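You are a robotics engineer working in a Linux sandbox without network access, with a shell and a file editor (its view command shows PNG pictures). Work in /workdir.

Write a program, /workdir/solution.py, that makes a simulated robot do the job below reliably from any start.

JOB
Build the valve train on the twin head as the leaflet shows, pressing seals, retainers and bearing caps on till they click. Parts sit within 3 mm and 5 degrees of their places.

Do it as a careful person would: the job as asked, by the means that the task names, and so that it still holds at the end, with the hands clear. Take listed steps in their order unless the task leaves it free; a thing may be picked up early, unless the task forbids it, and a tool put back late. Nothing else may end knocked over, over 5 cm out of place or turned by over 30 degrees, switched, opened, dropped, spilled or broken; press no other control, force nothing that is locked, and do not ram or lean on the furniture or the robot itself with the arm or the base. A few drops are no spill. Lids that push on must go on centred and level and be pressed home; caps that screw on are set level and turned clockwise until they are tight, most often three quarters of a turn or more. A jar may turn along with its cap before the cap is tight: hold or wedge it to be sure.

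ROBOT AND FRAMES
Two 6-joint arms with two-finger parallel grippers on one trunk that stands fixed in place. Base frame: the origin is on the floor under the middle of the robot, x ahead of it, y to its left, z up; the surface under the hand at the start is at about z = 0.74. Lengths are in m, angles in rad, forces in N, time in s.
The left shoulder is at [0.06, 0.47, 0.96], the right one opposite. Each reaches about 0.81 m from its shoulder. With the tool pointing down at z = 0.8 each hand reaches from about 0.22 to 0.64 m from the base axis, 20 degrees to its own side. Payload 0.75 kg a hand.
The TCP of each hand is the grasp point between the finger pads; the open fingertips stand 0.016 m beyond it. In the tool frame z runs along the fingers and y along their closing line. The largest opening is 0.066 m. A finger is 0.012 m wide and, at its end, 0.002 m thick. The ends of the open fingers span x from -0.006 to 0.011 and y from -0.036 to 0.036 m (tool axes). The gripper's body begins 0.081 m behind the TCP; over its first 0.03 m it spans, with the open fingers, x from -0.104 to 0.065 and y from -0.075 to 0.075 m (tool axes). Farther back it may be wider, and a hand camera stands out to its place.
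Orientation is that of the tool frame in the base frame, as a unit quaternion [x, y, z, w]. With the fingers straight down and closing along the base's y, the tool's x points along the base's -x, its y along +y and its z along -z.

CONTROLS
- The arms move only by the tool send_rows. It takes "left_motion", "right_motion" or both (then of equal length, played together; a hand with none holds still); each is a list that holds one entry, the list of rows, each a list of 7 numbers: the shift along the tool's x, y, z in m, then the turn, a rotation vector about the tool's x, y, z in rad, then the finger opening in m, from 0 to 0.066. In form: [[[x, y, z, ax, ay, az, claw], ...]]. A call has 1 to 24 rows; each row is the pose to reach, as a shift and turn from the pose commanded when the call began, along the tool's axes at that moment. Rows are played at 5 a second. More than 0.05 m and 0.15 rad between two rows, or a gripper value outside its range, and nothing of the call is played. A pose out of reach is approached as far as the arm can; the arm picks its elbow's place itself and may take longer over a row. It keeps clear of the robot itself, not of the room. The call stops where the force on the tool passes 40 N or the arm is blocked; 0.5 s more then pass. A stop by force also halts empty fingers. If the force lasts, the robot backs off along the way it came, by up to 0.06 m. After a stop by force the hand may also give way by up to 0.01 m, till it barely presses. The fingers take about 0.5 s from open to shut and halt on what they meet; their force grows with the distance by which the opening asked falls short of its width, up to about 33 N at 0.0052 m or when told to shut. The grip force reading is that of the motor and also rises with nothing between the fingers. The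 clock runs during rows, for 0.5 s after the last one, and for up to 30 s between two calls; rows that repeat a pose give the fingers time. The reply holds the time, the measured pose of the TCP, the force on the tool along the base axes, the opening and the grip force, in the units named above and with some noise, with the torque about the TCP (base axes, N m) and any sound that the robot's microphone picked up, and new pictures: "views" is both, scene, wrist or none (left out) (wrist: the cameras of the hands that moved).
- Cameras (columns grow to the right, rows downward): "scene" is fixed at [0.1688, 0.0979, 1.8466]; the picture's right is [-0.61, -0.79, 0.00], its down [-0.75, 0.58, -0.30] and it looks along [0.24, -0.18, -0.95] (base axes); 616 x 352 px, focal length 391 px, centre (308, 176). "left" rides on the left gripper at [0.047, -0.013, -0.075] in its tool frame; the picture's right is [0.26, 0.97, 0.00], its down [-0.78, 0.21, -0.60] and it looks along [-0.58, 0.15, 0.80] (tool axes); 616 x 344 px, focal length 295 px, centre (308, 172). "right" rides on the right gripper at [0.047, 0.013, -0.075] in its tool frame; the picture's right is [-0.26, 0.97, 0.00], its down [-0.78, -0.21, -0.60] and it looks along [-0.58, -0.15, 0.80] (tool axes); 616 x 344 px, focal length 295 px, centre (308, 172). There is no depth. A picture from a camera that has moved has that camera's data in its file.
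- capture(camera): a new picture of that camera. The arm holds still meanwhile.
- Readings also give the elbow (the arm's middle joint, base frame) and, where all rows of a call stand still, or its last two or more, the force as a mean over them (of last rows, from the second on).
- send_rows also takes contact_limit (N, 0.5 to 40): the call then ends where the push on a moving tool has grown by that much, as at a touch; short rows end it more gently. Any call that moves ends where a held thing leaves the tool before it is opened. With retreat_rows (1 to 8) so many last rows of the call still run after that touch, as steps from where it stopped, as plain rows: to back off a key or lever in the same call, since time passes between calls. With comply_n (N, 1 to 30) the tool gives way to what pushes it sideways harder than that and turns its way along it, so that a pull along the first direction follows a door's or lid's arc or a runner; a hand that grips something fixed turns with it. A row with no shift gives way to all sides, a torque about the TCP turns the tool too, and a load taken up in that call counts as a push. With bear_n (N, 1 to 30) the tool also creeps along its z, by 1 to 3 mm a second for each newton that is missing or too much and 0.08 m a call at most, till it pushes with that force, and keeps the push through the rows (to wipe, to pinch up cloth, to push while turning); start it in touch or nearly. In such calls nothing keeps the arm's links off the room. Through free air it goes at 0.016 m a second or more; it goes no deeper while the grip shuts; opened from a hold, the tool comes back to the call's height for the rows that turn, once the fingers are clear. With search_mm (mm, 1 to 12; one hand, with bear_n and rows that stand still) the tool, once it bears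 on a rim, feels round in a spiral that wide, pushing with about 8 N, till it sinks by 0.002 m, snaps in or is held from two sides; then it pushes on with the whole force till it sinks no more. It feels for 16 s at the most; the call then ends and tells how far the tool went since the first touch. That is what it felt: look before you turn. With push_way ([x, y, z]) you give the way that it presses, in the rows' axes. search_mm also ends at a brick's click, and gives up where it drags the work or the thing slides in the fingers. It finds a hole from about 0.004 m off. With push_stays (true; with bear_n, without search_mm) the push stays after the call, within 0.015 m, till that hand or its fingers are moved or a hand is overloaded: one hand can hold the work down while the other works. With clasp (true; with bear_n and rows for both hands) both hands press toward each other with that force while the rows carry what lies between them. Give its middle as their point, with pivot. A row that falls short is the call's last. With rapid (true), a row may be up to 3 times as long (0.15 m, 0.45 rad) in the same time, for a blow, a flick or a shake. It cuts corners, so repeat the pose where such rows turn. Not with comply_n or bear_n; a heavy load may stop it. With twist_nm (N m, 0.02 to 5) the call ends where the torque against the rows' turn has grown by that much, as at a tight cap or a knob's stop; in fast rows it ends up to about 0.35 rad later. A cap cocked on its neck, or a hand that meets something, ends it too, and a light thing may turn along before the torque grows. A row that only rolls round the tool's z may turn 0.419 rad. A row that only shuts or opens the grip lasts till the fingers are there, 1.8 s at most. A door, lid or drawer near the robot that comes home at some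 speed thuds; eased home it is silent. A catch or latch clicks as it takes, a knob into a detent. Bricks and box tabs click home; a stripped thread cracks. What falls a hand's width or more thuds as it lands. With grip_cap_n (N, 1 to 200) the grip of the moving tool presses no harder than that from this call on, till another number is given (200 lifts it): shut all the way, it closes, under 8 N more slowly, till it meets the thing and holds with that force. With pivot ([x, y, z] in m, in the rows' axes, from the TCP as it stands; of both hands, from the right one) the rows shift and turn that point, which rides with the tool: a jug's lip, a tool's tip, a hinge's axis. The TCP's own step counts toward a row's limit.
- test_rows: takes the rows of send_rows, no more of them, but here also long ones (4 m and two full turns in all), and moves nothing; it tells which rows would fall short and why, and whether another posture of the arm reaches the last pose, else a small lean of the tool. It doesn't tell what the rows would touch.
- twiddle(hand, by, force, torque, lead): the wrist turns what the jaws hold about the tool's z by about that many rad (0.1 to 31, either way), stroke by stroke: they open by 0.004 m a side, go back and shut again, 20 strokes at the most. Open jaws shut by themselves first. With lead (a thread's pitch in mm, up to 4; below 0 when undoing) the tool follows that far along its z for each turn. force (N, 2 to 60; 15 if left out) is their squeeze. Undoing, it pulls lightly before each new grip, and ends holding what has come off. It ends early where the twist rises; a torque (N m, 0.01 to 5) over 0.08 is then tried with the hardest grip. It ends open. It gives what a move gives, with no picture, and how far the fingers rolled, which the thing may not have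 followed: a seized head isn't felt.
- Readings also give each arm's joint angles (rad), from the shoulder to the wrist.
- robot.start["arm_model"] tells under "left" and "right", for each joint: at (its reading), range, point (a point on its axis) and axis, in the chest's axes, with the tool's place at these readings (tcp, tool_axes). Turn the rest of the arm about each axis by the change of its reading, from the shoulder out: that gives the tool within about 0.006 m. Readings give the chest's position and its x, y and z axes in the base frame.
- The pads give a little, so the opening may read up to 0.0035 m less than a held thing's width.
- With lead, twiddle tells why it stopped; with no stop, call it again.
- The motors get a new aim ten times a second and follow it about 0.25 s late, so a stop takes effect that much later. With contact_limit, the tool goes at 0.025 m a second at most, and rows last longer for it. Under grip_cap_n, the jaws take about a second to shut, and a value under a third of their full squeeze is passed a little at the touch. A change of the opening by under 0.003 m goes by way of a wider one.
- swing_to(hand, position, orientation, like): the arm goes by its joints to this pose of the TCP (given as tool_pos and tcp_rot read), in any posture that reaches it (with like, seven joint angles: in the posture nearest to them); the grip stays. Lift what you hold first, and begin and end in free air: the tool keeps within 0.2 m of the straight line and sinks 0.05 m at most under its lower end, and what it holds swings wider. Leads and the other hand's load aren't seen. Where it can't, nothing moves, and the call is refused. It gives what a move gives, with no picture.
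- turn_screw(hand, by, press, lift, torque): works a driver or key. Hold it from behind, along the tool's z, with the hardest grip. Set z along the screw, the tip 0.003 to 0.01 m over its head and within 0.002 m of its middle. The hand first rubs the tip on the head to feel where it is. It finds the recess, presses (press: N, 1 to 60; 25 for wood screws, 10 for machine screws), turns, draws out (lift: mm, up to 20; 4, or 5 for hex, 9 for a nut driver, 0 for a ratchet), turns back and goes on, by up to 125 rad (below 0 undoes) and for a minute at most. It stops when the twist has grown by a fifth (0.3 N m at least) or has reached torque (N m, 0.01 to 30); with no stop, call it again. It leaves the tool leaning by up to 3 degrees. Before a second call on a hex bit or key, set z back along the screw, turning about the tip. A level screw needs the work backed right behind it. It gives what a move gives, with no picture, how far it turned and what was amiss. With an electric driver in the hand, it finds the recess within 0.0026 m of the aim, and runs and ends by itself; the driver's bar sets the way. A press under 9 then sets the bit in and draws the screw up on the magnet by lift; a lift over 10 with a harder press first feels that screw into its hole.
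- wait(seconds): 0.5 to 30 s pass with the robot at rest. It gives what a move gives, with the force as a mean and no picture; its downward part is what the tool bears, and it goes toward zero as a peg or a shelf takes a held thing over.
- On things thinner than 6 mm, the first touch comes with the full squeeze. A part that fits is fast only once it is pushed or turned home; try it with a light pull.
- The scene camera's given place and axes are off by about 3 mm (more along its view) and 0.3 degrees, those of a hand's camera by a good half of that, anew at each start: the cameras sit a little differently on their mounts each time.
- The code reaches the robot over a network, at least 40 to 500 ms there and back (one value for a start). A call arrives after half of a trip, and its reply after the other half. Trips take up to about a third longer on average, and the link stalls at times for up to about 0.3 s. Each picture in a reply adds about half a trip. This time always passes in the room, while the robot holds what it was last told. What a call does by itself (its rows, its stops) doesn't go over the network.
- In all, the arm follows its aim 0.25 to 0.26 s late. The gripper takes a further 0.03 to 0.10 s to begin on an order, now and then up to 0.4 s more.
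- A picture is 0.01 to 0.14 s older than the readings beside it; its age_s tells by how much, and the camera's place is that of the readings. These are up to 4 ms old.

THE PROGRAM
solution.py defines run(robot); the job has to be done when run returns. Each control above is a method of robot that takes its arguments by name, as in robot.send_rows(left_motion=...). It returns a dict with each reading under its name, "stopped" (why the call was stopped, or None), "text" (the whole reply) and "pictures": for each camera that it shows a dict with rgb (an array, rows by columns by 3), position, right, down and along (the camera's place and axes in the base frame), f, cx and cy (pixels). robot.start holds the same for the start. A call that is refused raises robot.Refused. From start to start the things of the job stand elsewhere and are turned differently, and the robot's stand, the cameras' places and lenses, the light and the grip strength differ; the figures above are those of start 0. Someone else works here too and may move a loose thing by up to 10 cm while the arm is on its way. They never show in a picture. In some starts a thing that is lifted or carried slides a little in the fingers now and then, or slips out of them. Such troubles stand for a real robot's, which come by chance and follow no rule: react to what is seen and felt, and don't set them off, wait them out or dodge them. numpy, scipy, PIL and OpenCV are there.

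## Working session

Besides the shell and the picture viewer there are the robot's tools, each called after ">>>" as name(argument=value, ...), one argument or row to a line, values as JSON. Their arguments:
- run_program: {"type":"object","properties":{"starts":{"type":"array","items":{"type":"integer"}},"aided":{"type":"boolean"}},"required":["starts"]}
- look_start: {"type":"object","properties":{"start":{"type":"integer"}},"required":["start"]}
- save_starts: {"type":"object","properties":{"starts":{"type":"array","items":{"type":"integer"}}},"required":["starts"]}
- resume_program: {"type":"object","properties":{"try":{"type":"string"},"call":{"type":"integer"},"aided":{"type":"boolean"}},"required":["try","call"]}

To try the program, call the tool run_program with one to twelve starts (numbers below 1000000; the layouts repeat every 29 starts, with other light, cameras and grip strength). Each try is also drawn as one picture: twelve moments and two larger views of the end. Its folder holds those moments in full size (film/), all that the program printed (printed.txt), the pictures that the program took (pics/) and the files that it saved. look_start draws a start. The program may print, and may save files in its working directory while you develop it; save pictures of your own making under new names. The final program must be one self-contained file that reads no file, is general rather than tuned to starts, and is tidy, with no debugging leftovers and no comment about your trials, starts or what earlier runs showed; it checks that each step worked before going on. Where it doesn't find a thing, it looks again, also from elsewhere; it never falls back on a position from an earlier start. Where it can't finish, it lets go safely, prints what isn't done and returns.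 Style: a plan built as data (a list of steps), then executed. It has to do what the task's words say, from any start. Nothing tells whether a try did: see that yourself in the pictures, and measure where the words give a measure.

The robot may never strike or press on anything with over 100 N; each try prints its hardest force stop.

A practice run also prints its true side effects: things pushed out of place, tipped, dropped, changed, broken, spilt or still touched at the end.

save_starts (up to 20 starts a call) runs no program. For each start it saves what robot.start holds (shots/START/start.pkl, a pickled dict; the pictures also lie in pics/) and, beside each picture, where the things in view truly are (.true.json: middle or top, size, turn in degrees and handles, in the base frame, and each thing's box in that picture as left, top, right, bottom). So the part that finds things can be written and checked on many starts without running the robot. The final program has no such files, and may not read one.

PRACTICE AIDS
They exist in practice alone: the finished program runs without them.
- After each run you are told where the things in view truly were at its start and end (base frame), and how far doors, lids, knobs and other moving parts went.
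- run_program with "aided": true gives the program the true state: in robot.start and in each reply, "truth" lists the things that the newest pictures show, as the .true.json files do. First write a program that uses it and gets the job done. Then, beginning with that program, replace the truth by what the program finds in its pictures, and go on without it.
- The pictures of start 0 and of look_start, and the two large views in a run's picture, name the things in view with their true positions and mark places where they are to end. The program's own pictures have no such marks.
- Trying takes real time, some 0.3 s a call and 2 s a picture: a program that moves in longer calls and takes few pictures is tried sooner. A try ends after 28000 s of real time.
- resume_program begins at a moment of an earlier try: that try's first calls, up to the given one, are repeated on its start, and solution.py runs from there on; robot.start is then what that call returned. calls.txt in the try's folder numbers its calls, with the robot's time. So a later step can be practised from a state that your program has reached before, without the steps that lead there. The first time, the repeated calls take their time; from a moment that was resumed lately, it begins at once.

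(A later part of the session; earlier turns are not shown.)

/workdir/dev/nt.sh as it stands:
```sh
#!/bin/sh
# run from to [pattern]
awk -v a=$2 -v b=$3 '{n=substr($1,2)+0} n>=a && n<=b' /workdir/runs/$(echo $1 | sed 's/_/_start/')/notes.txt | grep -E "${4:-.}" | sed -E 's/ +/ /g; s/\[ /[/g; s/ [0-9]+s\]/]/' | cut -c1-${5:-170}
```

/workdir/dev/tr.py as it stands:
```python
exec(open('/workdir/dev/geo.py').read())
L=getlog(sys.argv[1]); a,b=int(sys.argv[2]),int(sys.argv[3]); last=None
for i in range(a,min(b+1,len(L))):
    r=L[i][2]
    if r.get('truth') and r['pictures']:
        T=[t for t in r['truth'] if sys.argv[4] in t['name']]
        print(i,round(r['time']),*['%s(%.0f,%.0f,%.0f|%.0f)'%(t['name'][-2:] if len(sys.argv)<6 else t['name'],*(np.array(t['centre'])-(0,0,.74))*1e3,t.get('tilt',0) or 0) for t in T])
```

```bash
cd /workdir && export OMP_NUM_THREADS=1 && for a in "018_start34 396 398" "018_start34 474 476" "020_start22 459 463" "020_start26 425 450" "020_start43 387 389" "020_start33 421 423"; do echo $a; python dev/tr.py $a tappet; done; dev/nt.sh 020_26 412 470 '.' 200 | grep -v 'travel\|centre'; python dev/mk_view.py 4 2.5 180x130 018_34:396,474 020_22:459,460,423 020_26:433,435,437,445 020_43:387 020_33:421 020_27:504
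```

```text
018_start34 396 398
396 772 et(397,166,18|0) et(506,4,12|0) et(481,131,18|0) et(426,-121,105|9)
397 775 et(397,166,18|0) et(506,4,12|0) et(481,131,18|0) et(426,-121,105|9)
018_start34 474 476
474 923 et(425,-79,98|0) et(425,-163,98|0) et(425,-37,98|0) et(424,-121,98|0)
475 927 et(425,-79,98|0) et(425,-163,98|0) et(425,-37,98|0) et(424,-121,98|0)
476 930 et(425,-79,98|0) et(425,-163,98|0) et(425,-37,98|0) et(424,-121,98|0)
020_start22 459 463
459 875 et(425,-37,98|0) et(426,-121,99|1) et(426,-79,99|0) et(242,131,16|20)
460 878 et(425,-37,98|0) et(426,-121,99|1) et(426,-79,99|0) et(242,131,16|20)
462 886 et(425,-37,98|0) et(426,-121,99|1) et(426,-79,99|0) et(242,131,16|20)
020_start26 425 450
433 734 et(425,-37,98|0) et(539,231,16|18) et(425,-79,98|0) et(425,-165,109|15)
435 739 et(425,-37,98|0) et(539,231,16|18) et(425,-79,98|0) et(425,-165,109|15)
437 746 et(425,-37,98|0) et(539,231,16|18) et(425,-79,98|0) et(425,-165,109|15)
439 755 et(425,-37,98|0) et(539,231,16|18) et(425,-79,98|0) et(425,-165,109|15)
440 759 et(425,-37,98|0) et(539,231,16|18) et(425,-79,98|0) et(425,-165,109|15)
442 766 et(425,-37,98|0) et(539,231,16|18) et(425,-79,98|0) et(425,-165,109|15)
444 778 et(425,-37,98|0) et(539,231,16|18) et(425,-79,98|0) et(425,-165,109|15)
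445 784 et(425,-37,98|0) et(539,231,16|18) et(425,-79,98|0) et(425,-165,109|15)
447 790 et(425,-37,98|0) et(539,231,16|18) et(425,-79,98|0) et(425,-165,109|15)
448 792 et(425,-37,98|0) et(539,231,16|18) et(425,-79,98|0) et(425,-165,109|15)
020_start43 387 389
387 689 et(587,173,12|0) et(298,534,12|0) et(323,318,18|0) et(425,20,99|1)
388 695 et(587,173,12|0) et(298,534,12|0) et(323,318,18|0) et(425,20,99|1)
389 701 et(587,173,12|0) et(298,534,12|0) et(323,318,18|0) et(425,20,99|1)
020_start33 421 423
421 799 et(344,331,16|16) et(328,26,12|0) et(426,-121,98|0) et(513,69,16|17)
422 804 et(344,331,16|16) et(328,26,12|0) et(426,-121,98|0) et(513,69,16|17)
423 809 et(344,331,16|16) et(328,26,12|0) et(426,-121,98|0) et(513,69,16|17)
[415] at [1.2 1.4 1.6] [-9.8 -7.3 1.5]
[416] shut 28.6 [1.1 1.3 1.7]
[418] hold 0.74 92.35 [-0.1 -0.1 -0.2 0.1 0.5 -0. ]
[418] head 0.65 348.56 [-0.5 -0.8 0.1 0.2 0.3 -0.1]
[419] hold 0.82 105.93 [0.2 0.1 -0.5 -0. -0. 0. ]
[419] head 0.63 308.64 [0.4 -0.3 -0.7 0.2 0. -0.1]
[424] lower 17.64 [2.2 0.3 20.2] [-4. -1.7 3.2]
[425] lower 15.72 [2.5 0.6 20. ] [-2.6 -3.9 11.3]
[426] lower 15.52 [2.6 0.7 19.9] [0.1 -1.7 15.8]
[427] ! stopped in row 5 (right hand): it sank and bears again, or is held from two sides; the commanded pose is now the measured one the right tool went since the first touch: [-0.0025, -0.0031, -0.0
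[427] felt [0.3 -2.2 9.9] [-3.8 -2. 1.3]
[428] lower 5.81 [0.1 0. 9.9] [-5.7 -4.1 4.7]
[429] lower 5.81 [0.5 0.3 9.8] [-5.7 -5.7 11.5]
[433] head 0.66 501.25 [-0.4 -1.1 0.5 0. 0.2 -0.2]
[433] confirm 0.8 71.12 1.0 [[0.5 2.4 9.5] [0.3 -2.6 8.9]]
[435] head 0.68 898.61 [0.4 -1.5 -1.1 -0.2 0.7 0.1]
[435] confirm 0.37 22.07 0.95 [[-0.9 -2.5 11.8] [-1.1 -3.4 11.8]]
[437] head 0.74 823.88 [-1.4 0.4 -1.3 -0. 0.7 0.1]
[437] confirm 0.51 39.91 1.0 [[1.1 -1.4 16.8] [0.7 -2. 16.8]]
[439] head 0.72 720.19 [0.7 0.3 -0.9 -0.1 0.4 -0.1]
[439] confirm 0.57 35.39 1.0 [[-0.8 -2.5 11.2] [-0.5 -4.1 11.1]]
[439] ASTRAY it is not home in its seat
[440] spot 0.78(419,-161,98|0) -> 0.71(420,-163,102|10)
[442] spot 0.78(419,-161,98|0) -> 0.60(420,-163,105|12)
[444] spot 0.78(419,-161,98|0) -> 0.52(422,-165,120|9)
[445] head 0.67 902.9 [0.5 -1.3 -0.9 -0.2 0.6 0.1]
[445] confirm 0.86 48.77 0.96 [[1.6 -2.2 3.5] [1. -4. 3.4]]
[445] == tappet left cost 6.29 tilt 32.0 0.78(533,232,15|19) to [21. 0. 86.]
[447] spot 0.78(533,232,15|19) -> 0.64(533,233,14|15)
[447] change [1.3 1. -1.8 -0.1 -4.2 -0.1]
[448] mouth 0.74 89.87 0.75 [0.6 -1.9 0.3 -1.3 0.1 0.4]
[450] at [0.6 0.1 1.1] [0.9 -1.2 3. ]
[451] shut 28.6 [0.1 0.5 1.3]
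[453] hold 0.85 106.12 [0.2 0. -0. 0.9 3.2 -0.6]
[453] head 0.59 201.28 [1.1 -1.8 -0.3 -0.1 0.8 -0.3]
[454] hold 0.77 96.93 [0.1 -0. -0.1 0. -0. -0. ]
[454] head 0.52 179.82 [-0.3 0.8 0.5 0.3 0.4 0.2]
[459] lower 23.05 [1. -0.7 25.1] [-7.5 10.4 0.7]
[460] lower 20.64 [2. -2. 25.] [-0.6 1.4 0.8]
[461] lower 20.53 [-0.7 0.6 16.4] [4.1 -4.6 2.3]
[462] lower 11.86 [-0.6 -0.1 9. ] [-6.2 11.1 -0.4]
[463] lower 4.83 [0.5 -1.4 6.7] [-2.2 4.7 5. ]
[464] lower 4.83 [0. -0.8 4.2] [1.7 -3.2 2.1]
[468] head 0.52 175.53 [1.6 -1.6 -0.7 -0.4 0.8 -0.6]
[468] confirm 0.91 86.19 0.95 [[0.3 -0.2 0.5] [0.2 -0.4 0.5]]
[468] == camshaft right cost 0.38 tilt 4.0 0.72(440,-420,31|0) to [0. 0. 123.7]
[470] spot 0.72(440,-420,31|0) -> 0.75(441,-419,31|1)
[470] change [0.9 0.7 0.3 -0.4 -0.1 0.2]
```

View /workdir/v/a.png

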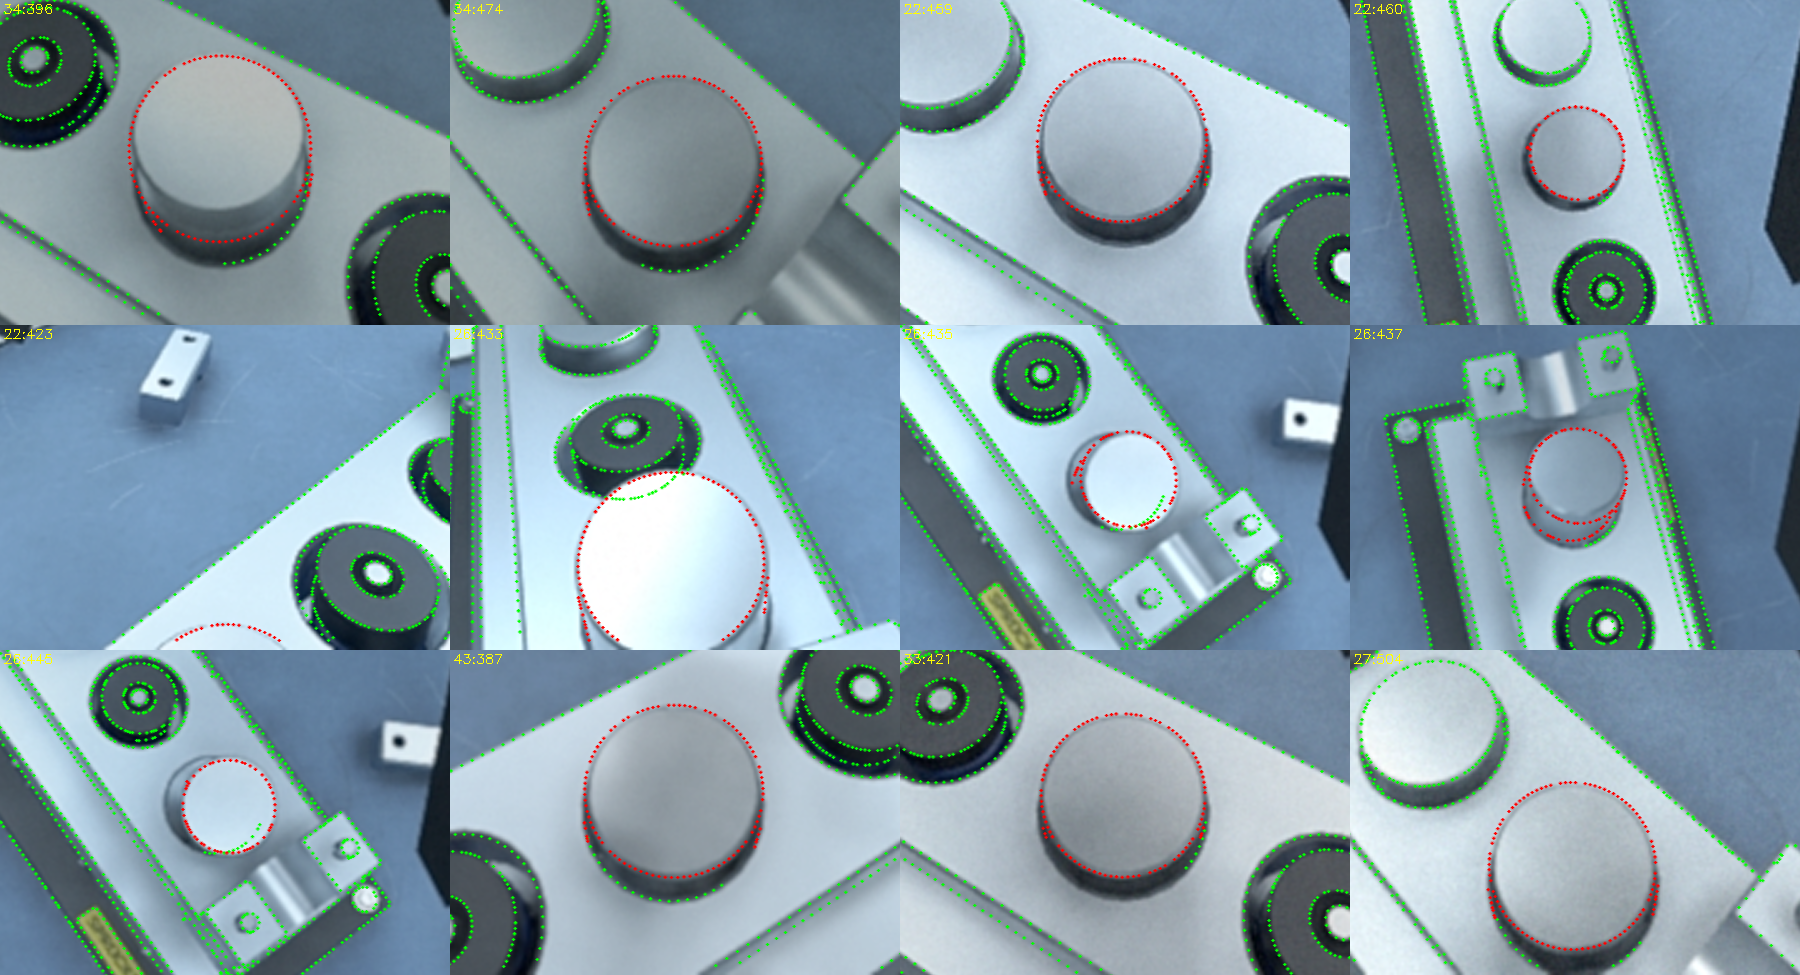

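```bash
cd /workdir && export OMP_NUM_THREADS=1 && python dev/tr.py 020_start26 450 700 tappet | cut -c1-120; python dev/tr.py 020_start26 480 700 a x | tail -1; dev/nt.sh 018_34 385 402 '.' 200 | grep -v 'travel\|centre'; python dev/tr.py 018_start34 396 420 tappet
```

```text
453 800 et(425,-37,98|0) et(420,-120,138|3) et(425,-79,98|0) et(425,-165,109|15)
454 802 et(425,-37,98|0) et(423,-120,125|1) et(425,-79,98|0) et(425,-165,109|15)
468 819 et(425,-37,98|0) et(425,-121,98|0) et(425,-79,98|0) et(425,-165,109|15)
470 827 et(425,-37,98|0) et(425,-121,98|0) et(425,-79,98|0) et(425,-165,109|15)
471 834 et(425,-37,98|0) et(425,-121,98|0) et(425,-79,98|0) et(425,-165,109|15)
472 836 et(425,-37,98|0) et(425,-121,98|0) et(425,-79,98|0) et(425,-165,109|15)
477 845 et(425,-37,98|0) et(425,-121,98|0) et(425,-79,98|0) et(425,-165,109|15)
478 847 et(425,-37,98|0) et(425,-121,98|0) et(425,-79,98|0) et(425,-165,109|15)
489 862 et(425,-37,98|0) et(425,-121,98|0) et(425,-79,98|0) et(425,-163,98|0)
490 866 et(425,-37,98|0) et(425,-121,98|0) et(425,-79,98|0) et(425,-163,98|0)
491 868 et(425,-37,98|0) et(425,-121,98|0) et(425,-79,98|0) et(425,-163,98|0)
496 876 et(425,-37,98|0) et(425,-121,98|0) et(425,-79,98|0) et(425,-163,98|0)
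497 879 et(425,-37,98|0) et(425,-121,98|0) et(425,-79,98|0) et(425,-163,98|0)
509 896 et(425,-37,98|0) et(425,-121,98|0) et(425,-79,98|0) et(425,-163,98|0)
510 898 et(425,-37,98|0) et(425,-121,98|0) et(425,-79,98|0) et(425,-163,98|0)
515 907 et(425,-37,98|0) et(425,-121,98|0) et(425,-79,98|0) et(425,-163,98|0)
516 908 et(425,-37,98|0) et(425,-121,98|0) et(425,-79,98|0) et(425,-163,98|0)
516 908 blue valve spring(425,-121,80|0) bucket tappet(425,-37,98|0) blue valve spring(425,-37,80|0) bucket tappet(425,-121,98|0) blue valve spring(425,-163,80|0) bucket tappet(425,-79,98|0) blue valve spring(425,-79,80|0) bucket tappet(425,-163,98|0) cam housing(425,-100,106|0) camshaft(425,-106,123|8) spring retainer(425,-79,101|0) spring retainer(425,-121,101|0) spring retainer(425,-163,101|0) bearing cap(426,-3,147|1) bearing cap(425,-198,132|0) kitting board(395,200,3|0)
[388] lower 21.96 [0.6 0.2 22.6] [-0.3 1.3 2. ]
[389] lower 18.06 [1.4 0.4 20.8] [-0.5 -1.7 4.9]
[390] lower 16.35 [1.8 1.9 18.2] [1.2 2.4 3.2]
[391] lower 13.74 [0.8 0.8 11.5] [2.9 3.9 2.9]
[392] lower 7.04 [0.7 0.5 8.5] [1.9 1.9 11.1]
[396] head 0.71 512.25 [-0. -0.9 -2. 0.1 0. -0.1]
[396] confirm 0.74 74.9 0.88 [[-0.3 -1.3 14.7] [-2. -1.6 14.7]]
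[397] head 0.66 1012.69 [-0.4 -1.2 -1.9 -0. 0.1 -0.1]
[397] confirm 0.92 52.22 0.89 [[1.6 0.7 2.3] [2.8 2.2 2.2]]
[397] == tappet left cost 2.28 tilt 20.0 0.71(479,137,18|0) to [-63. 0. 86.]
[399] spot 0.71(479,137,18|0) -> 0.89(481,138,16|1)
[399] change [2.1 1.4 -1.8 0.2 -0.6 0. ]
[400] mouth 0.9 105.74 0.93 [0.1 -0.1 0.2 -0.3 -0.1 -0. ]
396 772 et(397,166,18|0) et(506,4,12|0) et(481,131,18|0) et(426,-121,105|9)
397 775 et(397,166,18|0) et(506,4,12|0) et(481,131,18|0) et(426,-121,105|9)
399 784 et(397,166,18|0) et(506,4,12|0) et(481,131,18|0) et(426,-121,105|9)
400 786 et(397,166,18|0) et(506,4,12|0) et(481,131,18|0) et(426,-121,105|9)
407 798 et(397,166,18|0) et(506,4,12|0) et(421,-36,142|1) et(426,-121,105|9)
408 800 et(397,166,18|0) et(506,4,12|0) et(425,-35,128|0) et(426,-121,105|9)
```

```bash
cd /workdir && export OMP_NUM_THREADS=1 && python dev/mk_view.py 3 1 0 020_44:520,522,524 020_43:482,484,486; grep -H -B3 'ASTRAY it has slipped' runs/0{16,17,18,19,20}_start*/notes.txt | grep -E '!|ASTRAY' | cut -c6-130 | head -70; dev/nt.sh 020_43 463 495 . 200 | grep -v centre
```

```text
016_start9/notes.txt-[546 886s]   ! stopped in row 7 (right hand): the held thing left the tool; the commanded pose is now th
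016_start9/notes.txt:[549 890s] ASTRAY it has slipped out of the fingers
018_start32/notes.txt:[403 694s] ASTRAY it has slipped out of the fingers
018_start32/notes.txt-[427 750s]   ! stopped in row 8 (right hand): the held thing left the tool; the commanded pose is now t
018_start32/notes.txt:[430 754s] ASTRAY it has slipped out of the fingers
018_start36/notes.txt:[396 730s] ASTRAY it has slipped out of the fingers
018_start39/notes.txt-[509 1037s]   ! stopped in row 8 (right hand): the held thing left the tool; the commanded pose is now 
018_start39/notes.txt:[512 1041s] ASTRAY it has slipped out of the fingers
018_start39/notes.txt-[793 1777s]   ! stopped in row 5 (right hand): the held thing left the tool; the commanded pose is now 
018_start39/notes.txt:[796 1782s] ASTRAY it has slipped out of the fingers
018_start41/notes.txt-[414 692s]   ! stopped in row 7 (right hand): the held thing left the tool; the commanded pose is now t
018_start41/notes.txt:[417 696s] ASTRAY it has slipped out of the fingers
018_start41/notes.txt-[425 713s]   ! stopped in row 5 (right hand): the held thing left the tool; the commanded pose is now t
018_start41/notes.txt:[428 717s] ASTRAY it has slipped out of the fingers
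018_start44/notes.txt-[298 463s]   ! stopped in row 8 (left hand): the held thing left the tool; the commanded pose is now th
018_start44/notes.txt:[301 466s] ASTRAY it has slipped out of the fingers
020_start20/notes.txt-[435 752s]   ! stopped in row 5 (left hand): the held thing left the tool; the commanded pose is now th
020_start20/notes.txt:[438 755s] ASTRAY it has slipped out of the fingers
020_start43/notes.txt-[436 783s]   ! stopped in row 5 (left hand): the held thing left the tool; the commanded pose is now th
020_start43/notes.txt:[439 787s] ASTRAY it has slipped out of the fingers
020_start43/notes.txt-[477 867s]   ! stopped in row 5 (right hand): the held thing left the tool; the commanded pose is now t
020_start43/notes.txt:[480 870s] ASTRAY it has slipped out of the fingers
020_start44/notes.txt-[515 909s]   ! stopped in row 7 (right hand): the held thing left the tool; the commanded pose is now t
020_start44/notes.txt:[518 913s] ASTRAY it has slipped out of the fingers
[463] head 0.63 145.83 [0.1 -1.1 -0.9 -0.2 0.5 -0.5]
[463] confirm 0.9 80.11 0.92 [[0.2 -0.3 0.4] [0.3 0. 0.4]]
[463] == camshaft right cost 4.05 tilt 13.0 0.58(573,-271,17|2) to [0. 0. 123.7]
[463] travel left 0.0 18 8.78
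[464] travel right 0.0 20 38.0
[465] spot 0.58(573,-271,17|2) -> 0.61(573,-271,18|2)
[465] change [0.7 0.7 0.5 -0. -0.6 -0.1]
[465] travel right 0.0 9 11.79
[466] mouth 0.59 97.98 0.53 [1.4 0.1 0.2 -0. -0.1 0.1]
[467] mouth 0.6 120.84 0.52 [-1.6 0.8 -2.2 0. 0.6 -0.1]
[472] at [0.9 0.3 0.6] [-12.2 -4.3 1.2]
[473] shut 15.5 [0.3 0.2 0.7]
[474] haul [-34.4 -83.1 0. ] 567.35 510.92 [-0.5 -5.2 -0.1] [11.9 3.2 -5.5]
[475] haul [-3.8 -9.2 0. ] 510.92 507.47 [-1.7 -6.2 0.1] [12.3 3.6 -3.8]
[476] haul [0. -20. 0.] 507.47 505.04 [-0.8 -6.5 -0.2] [10.9 2.5 -3.3]
[477] ! stopped in row 5 (right hand): the held thing left the tool; the commanded pose is now the measured one stopped in row 5 (right hand): the held thing left the tool; the commanded pose is now t
[480] ASTRAY it has slipped out of the fingers
[481] travel right 0.0 14 38.0
[482] spot 0.61(539,-365,20|0) -> 0.43(535,-368,19|1)
[482] travel right 0.0 26 38.0
[484] spot 0.61(539,-365,20|0) -> 0.46(535,-368,19|1)
[484] travel right 0.0 29 38.0
[486] spot 0.61(539,-365,20|0) -> 0.52(535,-368,19|1)
[486] == camshaft right cost 2.82 tilt 13.0 0.52(535,-368,19|1) to [0. 0. 123.7]
[486] travel right 0.0 4 38.0
[487] spot 0.52(535,-368,19|1) -> 0.45(535,-368,18|2)
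[487] travel right 0.0 26 38.0
[489] spot 0.52(535,-368,19|1) -> 0.46(535,-368,18|2)
[489] travel right 0.0 29 38.0
[491] spot 0.52(535,-368,19|1) -> 0.52(535,-368,18|2)
[491] change [0.2 -0.3 -0.7 -0. -1. 0.1]
[491] travel right 0.0 11 38.0
[492] mouth 0.59 97.98 0.48 [1.2 0.8 0.4 -0. -0. 0.2]
[493] mouth 0.6 123.31 0.55 [-1.3 0.7 -2.3 0. 0.2 -0.1]
[495] at [0.7 0.4 1.9] [-4.5 -1.3 1.7]grep: runs/019_start*/notes.txt: No such file or directory
```

```bash
cd /workdir && cat src/d_arm.py src/e_space.py
```

```text
# ---------------------------------------------------------------- the arms

UPPER_ARM, ELBOW_OFFSET, FOREARM, WRIST = 0.3058, 0.1956, 0.3002, 0.1997
SHOULDERS = {"left": np.array([0.06, 0.47, 0.96]), "right": np.array([0.06, -0.47, 0.96])}
DOWN = np.diag([-1.0, 1, -1])
LOWEST = np.array([-2.9, -0.75, 0.55, -2.3, 0.22, -2.95])
HIGHEST = np.array([2.9, 1.205, 3.0, 2.3, 2.12, 2.95])
# The least turn of each joint that is worth taking up its friction for.
TAKE_UP = np.array([1, 2.5, 2.5, 2, 2, 2]) * 1e-3
# How far off each of the three shifts and three turns may stay in a careful step.
SLACK = np.r_[np.array([0.25, 0.25, 0.8]) * MM, np.array([1, 1, 2]) * DEG]
# How far off the readings may be: joint zeros, bending under weight, the shoulder's place, the camera's aim.
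ERROR_SPREAD = np.r_[np.array([1.5, 0.6, 0.8, 3, 2.5, 2.5, 0.5, 0.5, 0.5]) * DEG, [1.0 * MM] * 3, [0.15 * DEG] * 3]


def forward(hand, q):
    """The tool's pose for the angles of waist, shoulder, elbow, forearm roll, wrist and tool roll."""
    waist = about_z(q[0])
    forearm = waist @ about_y(q[1] + q[2])
    tool = forearm @ about_z(q[3]) @ about_y(q[4]) @ about_z(q[5])
    elbow = SHOULDERS[hand] + UPPER_ARM * (waist @ about_y(q[1] + ELBOW_OFFSET))[:, 2]
    return Pose(elbow + FOREARM * forearm[:, 2] + WRIST * tool[:, 2], tool)


def inverse(hand, pose):
    x, y, z = pose.p - WRIST * pose.r[:, 2] - SHOULDERS[hand]
    waist, out = math.atan2(y, x), math.hypot(x, y)
    bend = math.acos(max(-1, min(1, (out ** 2 + z ** 2 - UPPER_ARM ** 2 - FOREARM ** 2) / (2 * UPPER_ARM * FOREARM))))
    upper = math.atan2(out, z) - math.atan2(FOREARM * math.sin(bend), UPPER_ARM + FOREARM * math.cos(bend))
    m = (about_z(waist) @ about_y(upper + bend)).T @ pose.r
    return np.array([waist, upper - ELBOW_OFFSET, bend + ELBOW_OFFSET, math.atan2(m[1, 2], m[0, 2]),
                     math.acos(max(-1, min(1, m[2, 2]))), math.atan2(m[2, 1], -m[2, 0])])


def joint_errors(q, errors):
    upper, fore = math.sin(q[1] + ELBOW_OFFSET), math.sin(q[1] + q[2])
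    loads = np.array([0, (upper + fore) / 2 - 0.8, fore - 0.9, 0, math.sin(q[1] + q[2] + q[4] * math.cos(q[3])), 0])
    return errors[:6] + loads * errors[[6, 6, 7, 7, 8, 8]]


def true_pose(hand, q, errors):
    pose = forward(hand, q + joint_errors(q, errors))
    return Pose(pose.p + errors[9:12], pose.r @ turn(errors[12:]))


def dead_band(q):
    """How far below and above a joint's angle its aim may lie without moving it, by weight and friction."""
    out = UPPER_ARM * math.sin(q[1] + ELBOW_OFFSET) + FOREARM * math.sin(q[1] + q[2])
    middle = np.array([0, 7.5 - 60 * out, -7, 0, -2, 0]) * 1e-3
    half = np.array([2.4, 31 * max(out, 0.1), 5, 3, 4, 3]) * 1e-3
    return np.array([middle - half, middle + half])


def jacobian(hand, q, point):
    """The shift of a point of the tool, and the tool's turn, for a turn of each joint."""
    here = forward(hand, q) @ Pose(point)
    return np.array([(forward(hand, q + step) @ Pose(point)).step_from(here) for step in np.eye(6) * 1e-4]).T / 1e-4


def leaning(azimuth, tilt):
    """The tool's turn when it points down and its tips lean out toward the azimuth."""
    return about_z(azimuth) @ about_y(-tilt) @ DOWN


class Arm:
    """One arm: what it reads, what it was last told, and how its readings err."""

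    def __init__(self, robot, hand):
        self.robot, self.hand = robot, hand
        self.errors = np.zeros(len(ERROR_SPREAD))
        self.mount = find_mount(robot.start, hand)
        self.mat = MAT_COLOUR
        self.claw = OPEN
        self.clicked = False
        self.read(robot.start)
        self.aim, self.adrift = self.q, True

    def read(self, reply):
        self.reply = reply
        self.q = inverse(self.hand, tool_pose(reply, self.hand))
        self.gap, self.force = reply[self.hand + "_finger_gap"], np.array(reply[self.hand + "_wrist_force"])
        for sound in re.findall("snap|click|pop", " ".join(re.findall("heard:.*", reply["text"]))):
            self.clicked = sound != "pop"

    @property
    def pose(self):
        return self.pose_at(self.q)

    def pose_at(self, q):
        return true_pose(self.hand, q, self.errors)

    def joints_for(self, pose):
        q = inverse(self.hand, Pose(pose.p - self.errors[9:12], pose.r @ turn(-self.errors[12:])))
        return q - joint_errors(q - self.errors[:6], self.errors)

    def miss(self, goal, point):
        """How far a point of the tool is from where the goal has it."""
        return goal(point) - self.pose(point)

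    def anchor(self):
        """In free air: gives the arm an aim that is known exactly, after the robot chose one of its own."""
        if self.adrift:
            aim = self.q + dead_band(self.q).mean(0)
            pose = forward(self.hand, aim)
            with suppress(self.robot.Refused):
                self.played(aim, self.robot.swing_to(
                    hand=self.hand, position=pose.p.tolist(), orientation=Rotation.from_matrix(pose.r).as_quat().tolist(),
                    like=list(self.reply[self.hand + "_joint angles"])))
                self.adrift = bool(self.reply["stopped"])

    def aims_for(self, path, careful=False):
        """The aims that lead the joints along the path. careful: takes up the friction slowly, as it is now."""
        aims, last, play = [], self.q, self.aim - self.q
        for q in path:
            low, high = dead_band(q)
            if careful:
                low, high = np.minimum(low, play), np.maximum(high, play)
            play = np.clip(play + (high - low) * (q - last) / TAKE_UP * (0.4 if careful else 1), low, high)
            aims.append(q + play)
            last = q
        return aims

    def paced(self, aims):
        """The aims, with more of them between those that lie too far apart for one row."""
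        done, ahead = [self.aim], list(aims)
        while ahead:
            step = forward(self.hand, ahead[0]).step_from(forward(self.hand, done[-1]))
            if norm(step[:3]) > 0.049 or norm(step[3:]) > 0.147:
                ahead.insert(0, (done[-1] + ahead[0]) / 2)
            else:
                done.append(ahead.pop(0))
        return done[1:] or done

    def rows_for(self, aims):
        back = forward(self.hand, self.aim).inv
        steps = [back @ forward(self.hand, aim) for aim in aims]
        return [[[*step.p.tolist(), *turn_of(step.r).tolist(), float(self.claw)] for step in steps]]

    def played(self, aim, reply, own_way=False):
        """Books a call's outcome. Where the robot chose its own way, its aim is guessed from the readings."""
        self.read(reply)
        if reply["stopped"]:
            self.aim, self.adrift = self.q, True
        elif own_way or "out of reach" in reply["text"]:
            self.aim, self.adrift = self.q + dead_band(self.q)[1], True
        else:
            self.aim = aim

    def play(self, aims, rest=0, look=False, **options):
        """Plays aims, then rests so many rows. Returns why it stopped, if it did."""
        return play_together({self: aims}, rest, look, **options)

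    def run(self, path, rest=0, look=False, **options):
        return self.play(self.aims_for(path), rest, look, **options)

    def look(self, anew=False):
        """The hand camera's picture: that of the last reply, if it has one."""
        if anew or self.hand not in (self.reply.get("pictures") or {}):
            self.play([], look=True)
        view = View(self.reply["pictures"][self.hand])
        view.arm, view.q, view.pose = self, self.q, self.pose @ self.mount
        cover_fingers(view, self.mount, self.gap)
        view.balance(self.mat)
        self.mat = view.mat
        return view

    def grip(self, claw, **options):
        self.claw = min(max(claw, 0), OPEN)
        return self.play([], rest=1, **options)

    def straight(self, goal, step=0.025):
        """Joint angles along the straight way to the goal."""
        start = self.pose
        way = goal.step_from(start)
        count = math.ceil(max(norm(way[:3]) / step, norm(way[3:]) / 0.1, 0.1))
        return [self.joints_for(start.nudged(way * (i + 1) / count)) for i in range(count)]

    def sweep(self, start, end):
        """Joint angles evenly from start to end, as few as the rows allow."""
        places = [forward(self.hand, start + (end - start) * i / 6) for i in range(7)]
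        steps = [b.step_from(a) for a, b in zip(places, places[1:])]
        count = math.ceil(6 * max(max(norm(s[:3]) / 0.042, norm(s[3:]) / 0.13, 0.01) for s in steps))
        return [start + (end - start) * (i + 1) / count for i in range(count)]

    def steer(self, goal, point, slack=SLACK):
        """One careful step of a point of the tool toward the goal. The shoulder, which has much friction, only sinks."""
        miss = (goal @ Pose(point)).step_from(self.pose @ Pose(point)) * (0.8, 0.8, 1, 0.8, 0.8, 0.8)
        levers = jacobian(self.hand, self.q, point) / slack[:, None]
        for shoulder in (0.01, 1e-5):
            ease = np.diag(1 / np.array([0.01, shoulder, 0.01, 0.006, 0.012, 0.015]))
            step = np.linalg.lstsq(np.vstack([levers, ease]), np.r_[miss / slack, np.zeros(6)], rcond=None)[0]
            if step[1] > 0:
                break
        return self.play(self.aims_for([self.q + step], careful=True), rest=2)

    def settle(self, goal, point):
        """Steers a point of the tool down to the goal. Returns how far it stays above."""
        for _ in range(4):
            miss = self.miss(goal, point)
            if norm(miss[:2]) > 1.3 * MM or miss[2] < -1 * MM:
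                self.steer(goal, point)
        return -self.miss(goal, point)[2]

    def push(self, point, depth):
        """Aims so much deeper that a point of the tool presses harder straight down."""
        lever = -jacobian(self.hand, self.q, point)[2]
        return self.play([self.aim + lever * depth / (lever @ lever)])

    def ease(self):
        """Takes back what the arm presses with, without moving it."""
        return self.play([self.q + dead_band(self.q).mean(0)])


def play_together(aims, rest=0, look=False, **options):
    """Plays each arm's aims in the same calls. Returns why they stopped, if they did."""
    ahead = {arm: arm.paced(way) for arm, way in aims.items()}
    ahead = {arm: way + way[-1:] * rest for arm, way in ahead.items()}
    robot = next(iter(aims)).robot
    while any(ahead.values()):
        ahead = {arm: arm.paced(way) for arm, way in ahead.items()}
        count = min(max(map(len, ahead.values())), 24)
        chunks = {arm: (way + way[-1:] * count)[:count] for arm, way in ahead.items()}
        ahead = {arm: way[count:] for arm, way in ahead.items()}
        rows = {arm.hand + "_motion": arm.rows_for(chunk) for arm, chunk in chunks.items()}
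        try:
            reply = robot.send_rows(**rows, **options, **({"views": "wrist"} if look and not any(ahead.values()) else {}))
        except robot.Refused as refusal:
            raise Mishap(f"a move was refused ({refusal})") from refusal
        for arm, chunk in chunks.items():
            arm.played(chunk[-1], reply, "bear_n" in options)
        if reply["stopped"] or "robot's body" in reply["text"]:
            return reply["stopped"] or "the robot is in the way"
    return None


# ---------------------------------------------------------------- room for the hand, and ways to grip

PAD = np.array([3.5 * MM, 0, TIP - 4 * MM])


def finger_points():
    """Points on a finger's skin, y counted outward from its half of the opening."""
    points = []
    for back in (0, 3, 6, 10, 14, 19, 25, 32, 40, 50, 62, 74):
        far, near = -1.4 - 0.36 * back, 8.35 + 0.2 * back + min(max(back - 45, 0) * 0.6, 9)
        inner, outer = 0.1 * back, min(2 + 0.44 * back, 30)
        points += [(x, y, 16.3 - back) for x in np.linspace(far, near, 3 + back // 20) for y in (inner, outer)]
    return np.array(points)


FINGER = finger_points()
# The gripper's rail, its edges, the mount behind it and the wrist as balls: x, y, z and radius in the tool frame.
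BODY = MM * np.array([(0, y, -96, 15) for y in range(-60, 61, 20)]
                     + [(x, y, -86, 5) for x in (-13, 13) for y in range(-70, 71, 14)]
                     + [(x, y, -100, 5) for x in (-13, 17) for y in (-70, 70)]
                     + [(-45, 0, -118, 20), (-86, 0, -116, 25), (0, 0, -135, 36), (0, 0, -185, 40)]
                     + [(x, y, -103 + 0.45 * (x + 82), 6) for x in (-97, -68) for y in (-15, 15)])
CAMERA = {"left": MM * np.array([(53, -14, -84, 12), (33, -12, -87, 6)]),
          "right": MM * np.array([(53, 14, -84, 12), (33, 12, -87, 6)])}
NO_WAY = math.inf
UPRIGHT = 55 * DEG
# The burden up to which a shoulder lifts a large part with ease.
LIFTABLE = 0.485
HEADINGS = np.arange(16) * math.pi / 8


def both_fingers(gap):
    return np.vstack([on_finger(FINGER, side, gap) for side in (1, -1)]) * MM


def clearance(points, radii, bodies):
    """The least room between the bodies and each set of balls (sets, balls, 3)."""
    flat = points.reshape(-1, 3)
    room = np.full(len(flat), 0.06)
    radii = np.broadcast_to(radii, points.shape[:2]).ravel()
    for shape, pose in bodies:
        local, (low, high) = pose.inv(flat), shape.bounds
        near = np.maximum(low - local, local - high).max(1) < radii + 0.03
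        if near.any():
            room[near] = np.minimum(room[near], shape.distance(local[near]) - radii[near])
    return room.reshape(points.shape[:2]).min(1)


def body_room(arm, tools, bodies):
    body = np.vstack([BODY, CAMERA[arm.hand]])
    balls = np.array([tool(body[:, :3]) for tool in tools])
    return np.minimum(clearance(balls, body[:, 3], bodies), (balls[..., 2] - body[:, 3]).min(1) - TABLE - 3 * MM)


def finger_room(tools, gap, bodies):
    fingers = both_fingers(gap)
    points = np.array([tool(fingers) for tool in tools])
    return np.minimum(clearance(points, 0, bodies), 3 * (points[..., 2].min(1) - TABLE) + 10 * MM)


def crowding(room, least, ample):
    """A cost that is nothing with ample room and endless with less than the least."""
    return np.where(room < least, NO_WAY, 3 * np.clip((ample - room) / (ample - least), 0, 1) ** 2)


def strain(arm, tool):
    """How awkward a pose is for the arm."""
    q = arm.joints_for(tool)
    if (q < LOWEST).any() or (q > HIGHEST).any():
        return NO_WAY
    excess = np.array([(0.85 - q[2]) / 0.3, (0.6 - q[4]) / 0.3, (q[2] - 2.4) / 0.3, (q[4] - 1.85) / 0.25,
                       (abs(q[3]) - 1) / 0.8, (abs(q[5]) - 2.2) / 0.6])
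    return (np.maximum(excess, 0) ** 2).sum() + 0.3 * abs(q[3]) + 0.15 * abs(q[5])


def burden(arm, tool):
    """The lever on which the shoulder bears the arm and a heavy part."""
    wrist, tip = (norm((tool(point) - SHOULDERS[arm.hand])[:2]) for point in (-WRIST * EZ, PAD))
    return 0.62 * wrist + 0.38 * tip


def reach_costs(arm, tools, gap, bodies, rise=0.05, cramped=False):
    """What it costs to have the tool at each pose, and to come down to it from so far above."""
    margin = -1 * MM if cramped else 1 * MM
    costs = np.array([strain(arm, tool) for tool in tools])
    usable = [i for i in np.flatnonzero(costs < NO_WAY) if strain(arm, tools[i].shifted(rise * EZ)) < NO_WAY]
    result = np.full(len(tools), NO_WAY)
    if usable:
        chosen = [tools[i] for i in usable]
        result[usable] = (costs[usable] + crowding(finger_room(chosen, gap, bodies), margin, 7 * MM)
                          + crowding(body_room(arm, chosen, bodies), 2 * margin + 3 * MM, 20 * MM))
    return result


def lowest_tip(tool):
    """The lower of the fingertips' two corners, in the tool's frame."""
    return min(np.array([FAR_TIP, NEAR_TIP]) * MM, key=lambda corner: tool(corner)[2])


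def over_table(tool, gap, floor=TABLE):
    """The tool's pose, raised as far as its fingertips need to clear the floor."""
    lowest = tool(lowest_tip(tool))[2] - abs(tool.r[2, 1]) * (gap / 2 + 2 * MM)
    return tool.shifted(max(floor + 1 * MM - lowest, 0) * EZ)


class Grip:
    """How a part is held: the fingers lean by tilt toward an azimuth of the part's frame.

    In a cramped place they open less, and may come at a slant to the side; the part lines up as they close.
    """

    def __init__(self, kind, azimuth, tilt, slant=0.0, cramped=False):
        self.azimuth, self.tilt, self.cramped = azimuth, wrap(tilt), cramped
        self.width = kind.width(azimuth)
        self.opening = min(self.width + (9 if cramped else 14) * MM, OPEN)
        self.parting = min(self.width + 6 * MM, OPEN)
        tool = Pose(r=leaning(azimuth, tilt)) @ Pose(-PAD)
        upright = abs(self.tilt) < UPRIGHT
        self.tool = tool.shifted(kind.tips - tool(lowest_tip(tool))[2] * EZ if upright else kind.middle)
        slanted = self.tool.nudged(np.r_[0, 0, 0, about_z(azimuth) @ EX * slant], self.tool(PAD))
        self.approach = slanted.shifted(-abs(slant) * self.width / 4 * EZ * upright)

    def grasp(self, pose):
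        """The tool's pose for taking a part that has this pose."""
        return over_table(pose @ self.approach, self.opening)


class Move:
    """One carry of a part by one arm, to a seat or (seat None) to a spot on the table."""

    def __init__(self, cost=NO_WAY, arm=None, part=None, grip=None, source=None, target=None, seat=None):
        self.cost, self.arm, self.part, self.grip = cost, arm, part, grip
        self.source, self.target, self.seat = source, target, seat


def by_cost(moves):
    return min(moves, key=lambda move: move.cost, default=Move())


def resting(kind, x, y, heading, lean=0.0, floor=TABLE):
    """The pose of a part with its middle over (x, y) that just touches the floor."""
    r = about_z(heading) @ about_y(lean)
    half = kind.size / 2
    return Pose(np.array([x, y, floor + abs(r[2, 2]) * half[2] + abs(r[2, 0]) * half[0]]) - r @ kind.middle, r)


class Planner:
    """Chooses arms, grips and stops on the table for the world as it stands."""

    TILTS = np.array([-37, -25, -12, 4, 13, 20, 26, 32, 40, 48]) * DEG
    DETOUR = 7.0

    def __init__(self, arms, world):
        self.arms, self.world = arms, world
        self.known = {}

    def cheapest(self, arm, poses, grip, gap, bodies):
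        """Of the poses of a part so gripped, the easiest for the arm. Shuns what has failed before."""
        if norm((poses[0].p - SHOULDERS[arm.hand])[:2]) > 0.80:
            return NO_WAY, None
        tools = [grip.grasp(pose) for pose in poses]
        costs = reach_costs(arm, tools, gap, bodies, cramped=grip.cramped)
        for failed in self.world.failed_grips:
            if norm(failed(PAD) - tools[0](PAD)) < 0.02:
                costs += [4 * math.exp(-(norm(tool.step_from(failed)[3:]) / (25 * DEG)) ** 2) for tool in tools]
        return costs.min(), poses[costs.argmin()]

    def grips(self, part, cramped):
        """The grips that suit the way a part lies, each with the poses of the part that it may start from."""
        kind = part.kind
        spins = np.arange(72) * 5 * DEG if cramped and kind.round else kind.spins
        spun = [part.pose @ level(0, 0, 0, spin) for spin in spins]
        sides = (0,) if kind.round else [a * DEG for a in kind.widths if a < 180 or len(kind.spins) == 1]
        if part.lean < UPRIGHT:
            ways = [(side, tilt, spun) for side in sides for tilt in self.TILTS[not cramped:]]
        elif part.lean > 150 * DEG:
            ways = [(side, math.pi + tilt * DEG, spun) for side in sides for tilt in (-40, -32, 35, 45, 52)]
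        else:
            ways = []
            for pose, side in itertools.product([part.pose] + [part.pose @ END_FOR_END] * (kind is SPRING), (1, -1)):
                axis = pose.r[:, 2]
                lean = side * angle_between(axis, EZ)
                source = Pose(pose.p, about_z(math.atan2(side * axis[1], side * axis[0])) @ about_y(lean))
                ways += [(0, lean + tilt * DEG, [source]) for tilt in (-42, -35, -27, -12, 4, 18, 32, 40, 47)]
        slants = np.array([-20, -14, -7, 0, 7, 14, 20]) * DEG if cramped and not kind.large else [0]
        return [(Grip(kind, side, tilt, slant, cramped), poses) for side, tilt, poses in ways for slant in slants]

    def pickups(self, part, original=None, cramped=False):
        bodies = self.world.obstacles(without=original or part)
        moves, aloft = [], Pose((0, 0, 2))
        for arm, (grip, poses) in itertools.product(self.arms, self.grips(part, cramped)):
            if body_room(arm, [aloft @ grip.tool], [(part.kind.shape, aloft)])[0] > 5 * MM:
                cost, source = self.cheapest(arm, poses, grip, grip.opening, bodies)
                if cost < NO_WAY:
                    tool = grip.grasp(source)
                    cost += 4 * abs(tool.r[2, 1]) + 30 * max(burden(arm, tool) - LIFTABLE, 0) * part.kind.large
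                    moves.append(Move(cost, arm, part, grip, source))
        return moves

    def seating(self, pickup, seat):
        arm, grip, kind = pickup.arm, pickup.grip, pickup.part.kind
        if not 0 <= grip.tilt < UPRIGHT or grip.azimuth % math.pi:
            return Move()
        key = (arm, seat, grip.azimuth, grip.tilt)
            poses = [self.world.head @ seat @ level(0, 0, 0, spin) for spin in kind.spins]
            short = max(kind.floor + 2 * MM - kind.tips[2], 0) * EZ
            cost, pose = self.cheapest(arm, [pose.shifted(short) for pose in poses], grip, grip.parting,
                                       self.world.obstacles(without=pickup.part))
            self.known[key] = cost, pose and pose.shifted(-short)
        cost, target = self.known[key]
        cost += pickup.cost + (grip.tilt / (22 * DEG)) ** 4
        return Move(cost, arm, pickup.part, grip, pickup.source, target, seat)

    def onward(self, part, original, seats):
        """What it would still cost to seat a part from where it is to be put down."""
        pickups = self.pickups(part, original)
        if part.lean < UPRIGHT:
            return by_cost(self.seating(pickup, seat) for pickup in pickups for seat in seats).cost
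        return 20 + min((p.cost for p in pickups if abs(p.grip.tilt) < UPRIGHT), default=NO_WAY)

    @staticmethod
    def setdown(grip):
        """The lean at which a part so held can be let go, and the lean at which it then comes to rest."""
        rest = 0 if abs(grip.tilt) < 66 * DEG else math.copysign(math.pi / 2, grip.tilt)
        return grip.tilt - np.clip(grip.tilt - rest, -42 * DEG, 48 * DEG), rest

    def staging(self, part, seats, away_from=None):
        """The best carry to a free spot on the table from which the part is nearer to being seated."""
        kind, best = part.kind, Move()
        bodies = self.world.obstacles(without=part)
        pickups = self.pickups(part) or self.pickups(part, cramped=True)
        pickups = sorted(pickups, key=lambda move: move.cost + 2 * min(abs(move.grip.tilt), 1.4) ** 2)[:5]
        spots, onward = self.world.free_spots(part, away_from), {}
        for (rank, (x, y, headings)), pickup in itertools.product(enumerate(spots), pickups):
            if rank >= 9 and best.cost < self.DETOUR + 2:
                break
            lean, rest = self.setdown(pickup.grip)
            poses = [resting(kind, x, y, heading, lean) for heading in headings]
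            tools = [over_table(pose @ pickup.grip.tool, 0) for pose in poses]
            costs = pickup.cost + reach_costs(pickup.arm, tools, pickup.grip.opening, bodies)
            costs += 20 * abs(lean - rest) + abs(pickup.grip.tilt - lean)
            for i in np.argsort(costs)[:1 if kind.round and not rest else 6]:
                if costs[i] + (20 if rest else 0) < best.cost:
                    key = (x, y, rest, headings[i] if rest or not kind.round else 0)
                    if key not in onward:
                        onward[key] = self.onward(Part(kind, resting(kind, x, y, key[3], rest)), part, seats) if seats else 0
                    if costs[i] + onward[key] < best.cost:
                        best = Move(costs[i] + onward[key], pickup.arm, part, pickup.grip, pickup.source, poses[i])
        return best

    def clearing(self, part, seats):
        """A carry that takes the nearest neighbour out of a part's way, if it is its neighbours that hinder."""
        def gap(other):
            return other.kind.shape.distance(other.pose.inv(part.middle[None]))[0]

        neighbours = sorted((other for other in self.world.parts if other is not part and gap(other) < 0.1), key=gap)
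        cleared = copy.copy(self.world)
        cleared.parts = [other for other in cleared.parts if other not in neighbours]
        if neighbours and Planner(self.arms, cleared).easiest([part], seats).cost < NO_WAY:
            for other in neighbours:
                move = self.staging(other, [], away_from=part)
                if move.cost < NO_WAY:
                    return move
        return Move()

    def rescue(self, kind):
        """A carry that fetches a part from where it would be walled in once the seats of this kind are filled."""
        world, later = self.world, copy.copy(self.world)
        later.parts = []
        later.seated = world.seated + [(kind, seat) for seat in world.free_seats(kind)]
        for part in world.parts:
            if HEAD.distance(world.head.inv(part.middle[None]))[0] < 0.1 and not Planner(self.arms, later).pickups(part):
                seats = world.free_seats(part.kind)
                move = self.easiest([part], seats) if part.kind is kind else self.staging(part, seats)
                if move.cost < NO_WAY:
                    return move
        return Move()

    def easiest(self, parts, seats):
        """Shares the parts out over the seats, and returns the easiest carry that this calls for."""
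        table = [[by_cost(self.seating(pickup, seat) for pickup in pickups) for seat in seats]
                 for pickups in map(self.pickups, parts)]
        costs = np.array([[min(move.cost, self.DETOUR) - 3 * self.world.belief(part) for move in row] for part, row in zip(parts, table)])
        for i, j in sorted(zip(*linear_sum_assignment(costs)), key=lambda pair: costs[pair]):
            move = table[i][j]
            if move.cost >= self.DETOUR:
                staged = self.staging(parts[i], [seats[j]])
                move = staged if staged.cost + 3 < move.cost else move
            if move.cost < NO_WAY:
                return move
        return Move()

    def next_move(self, kind):
        parts, seats = self.world.loose(kind), self.world.free_seats(kind)
        for way in (lambda: self.rescue(kind), lambda: self.easiest(parts, seats),
                    lambda: by_cost(self.clearing(part, seats) for part in parts)):
            move = way()
            if move.cost < NO_WAY:
                return move
        return None
```

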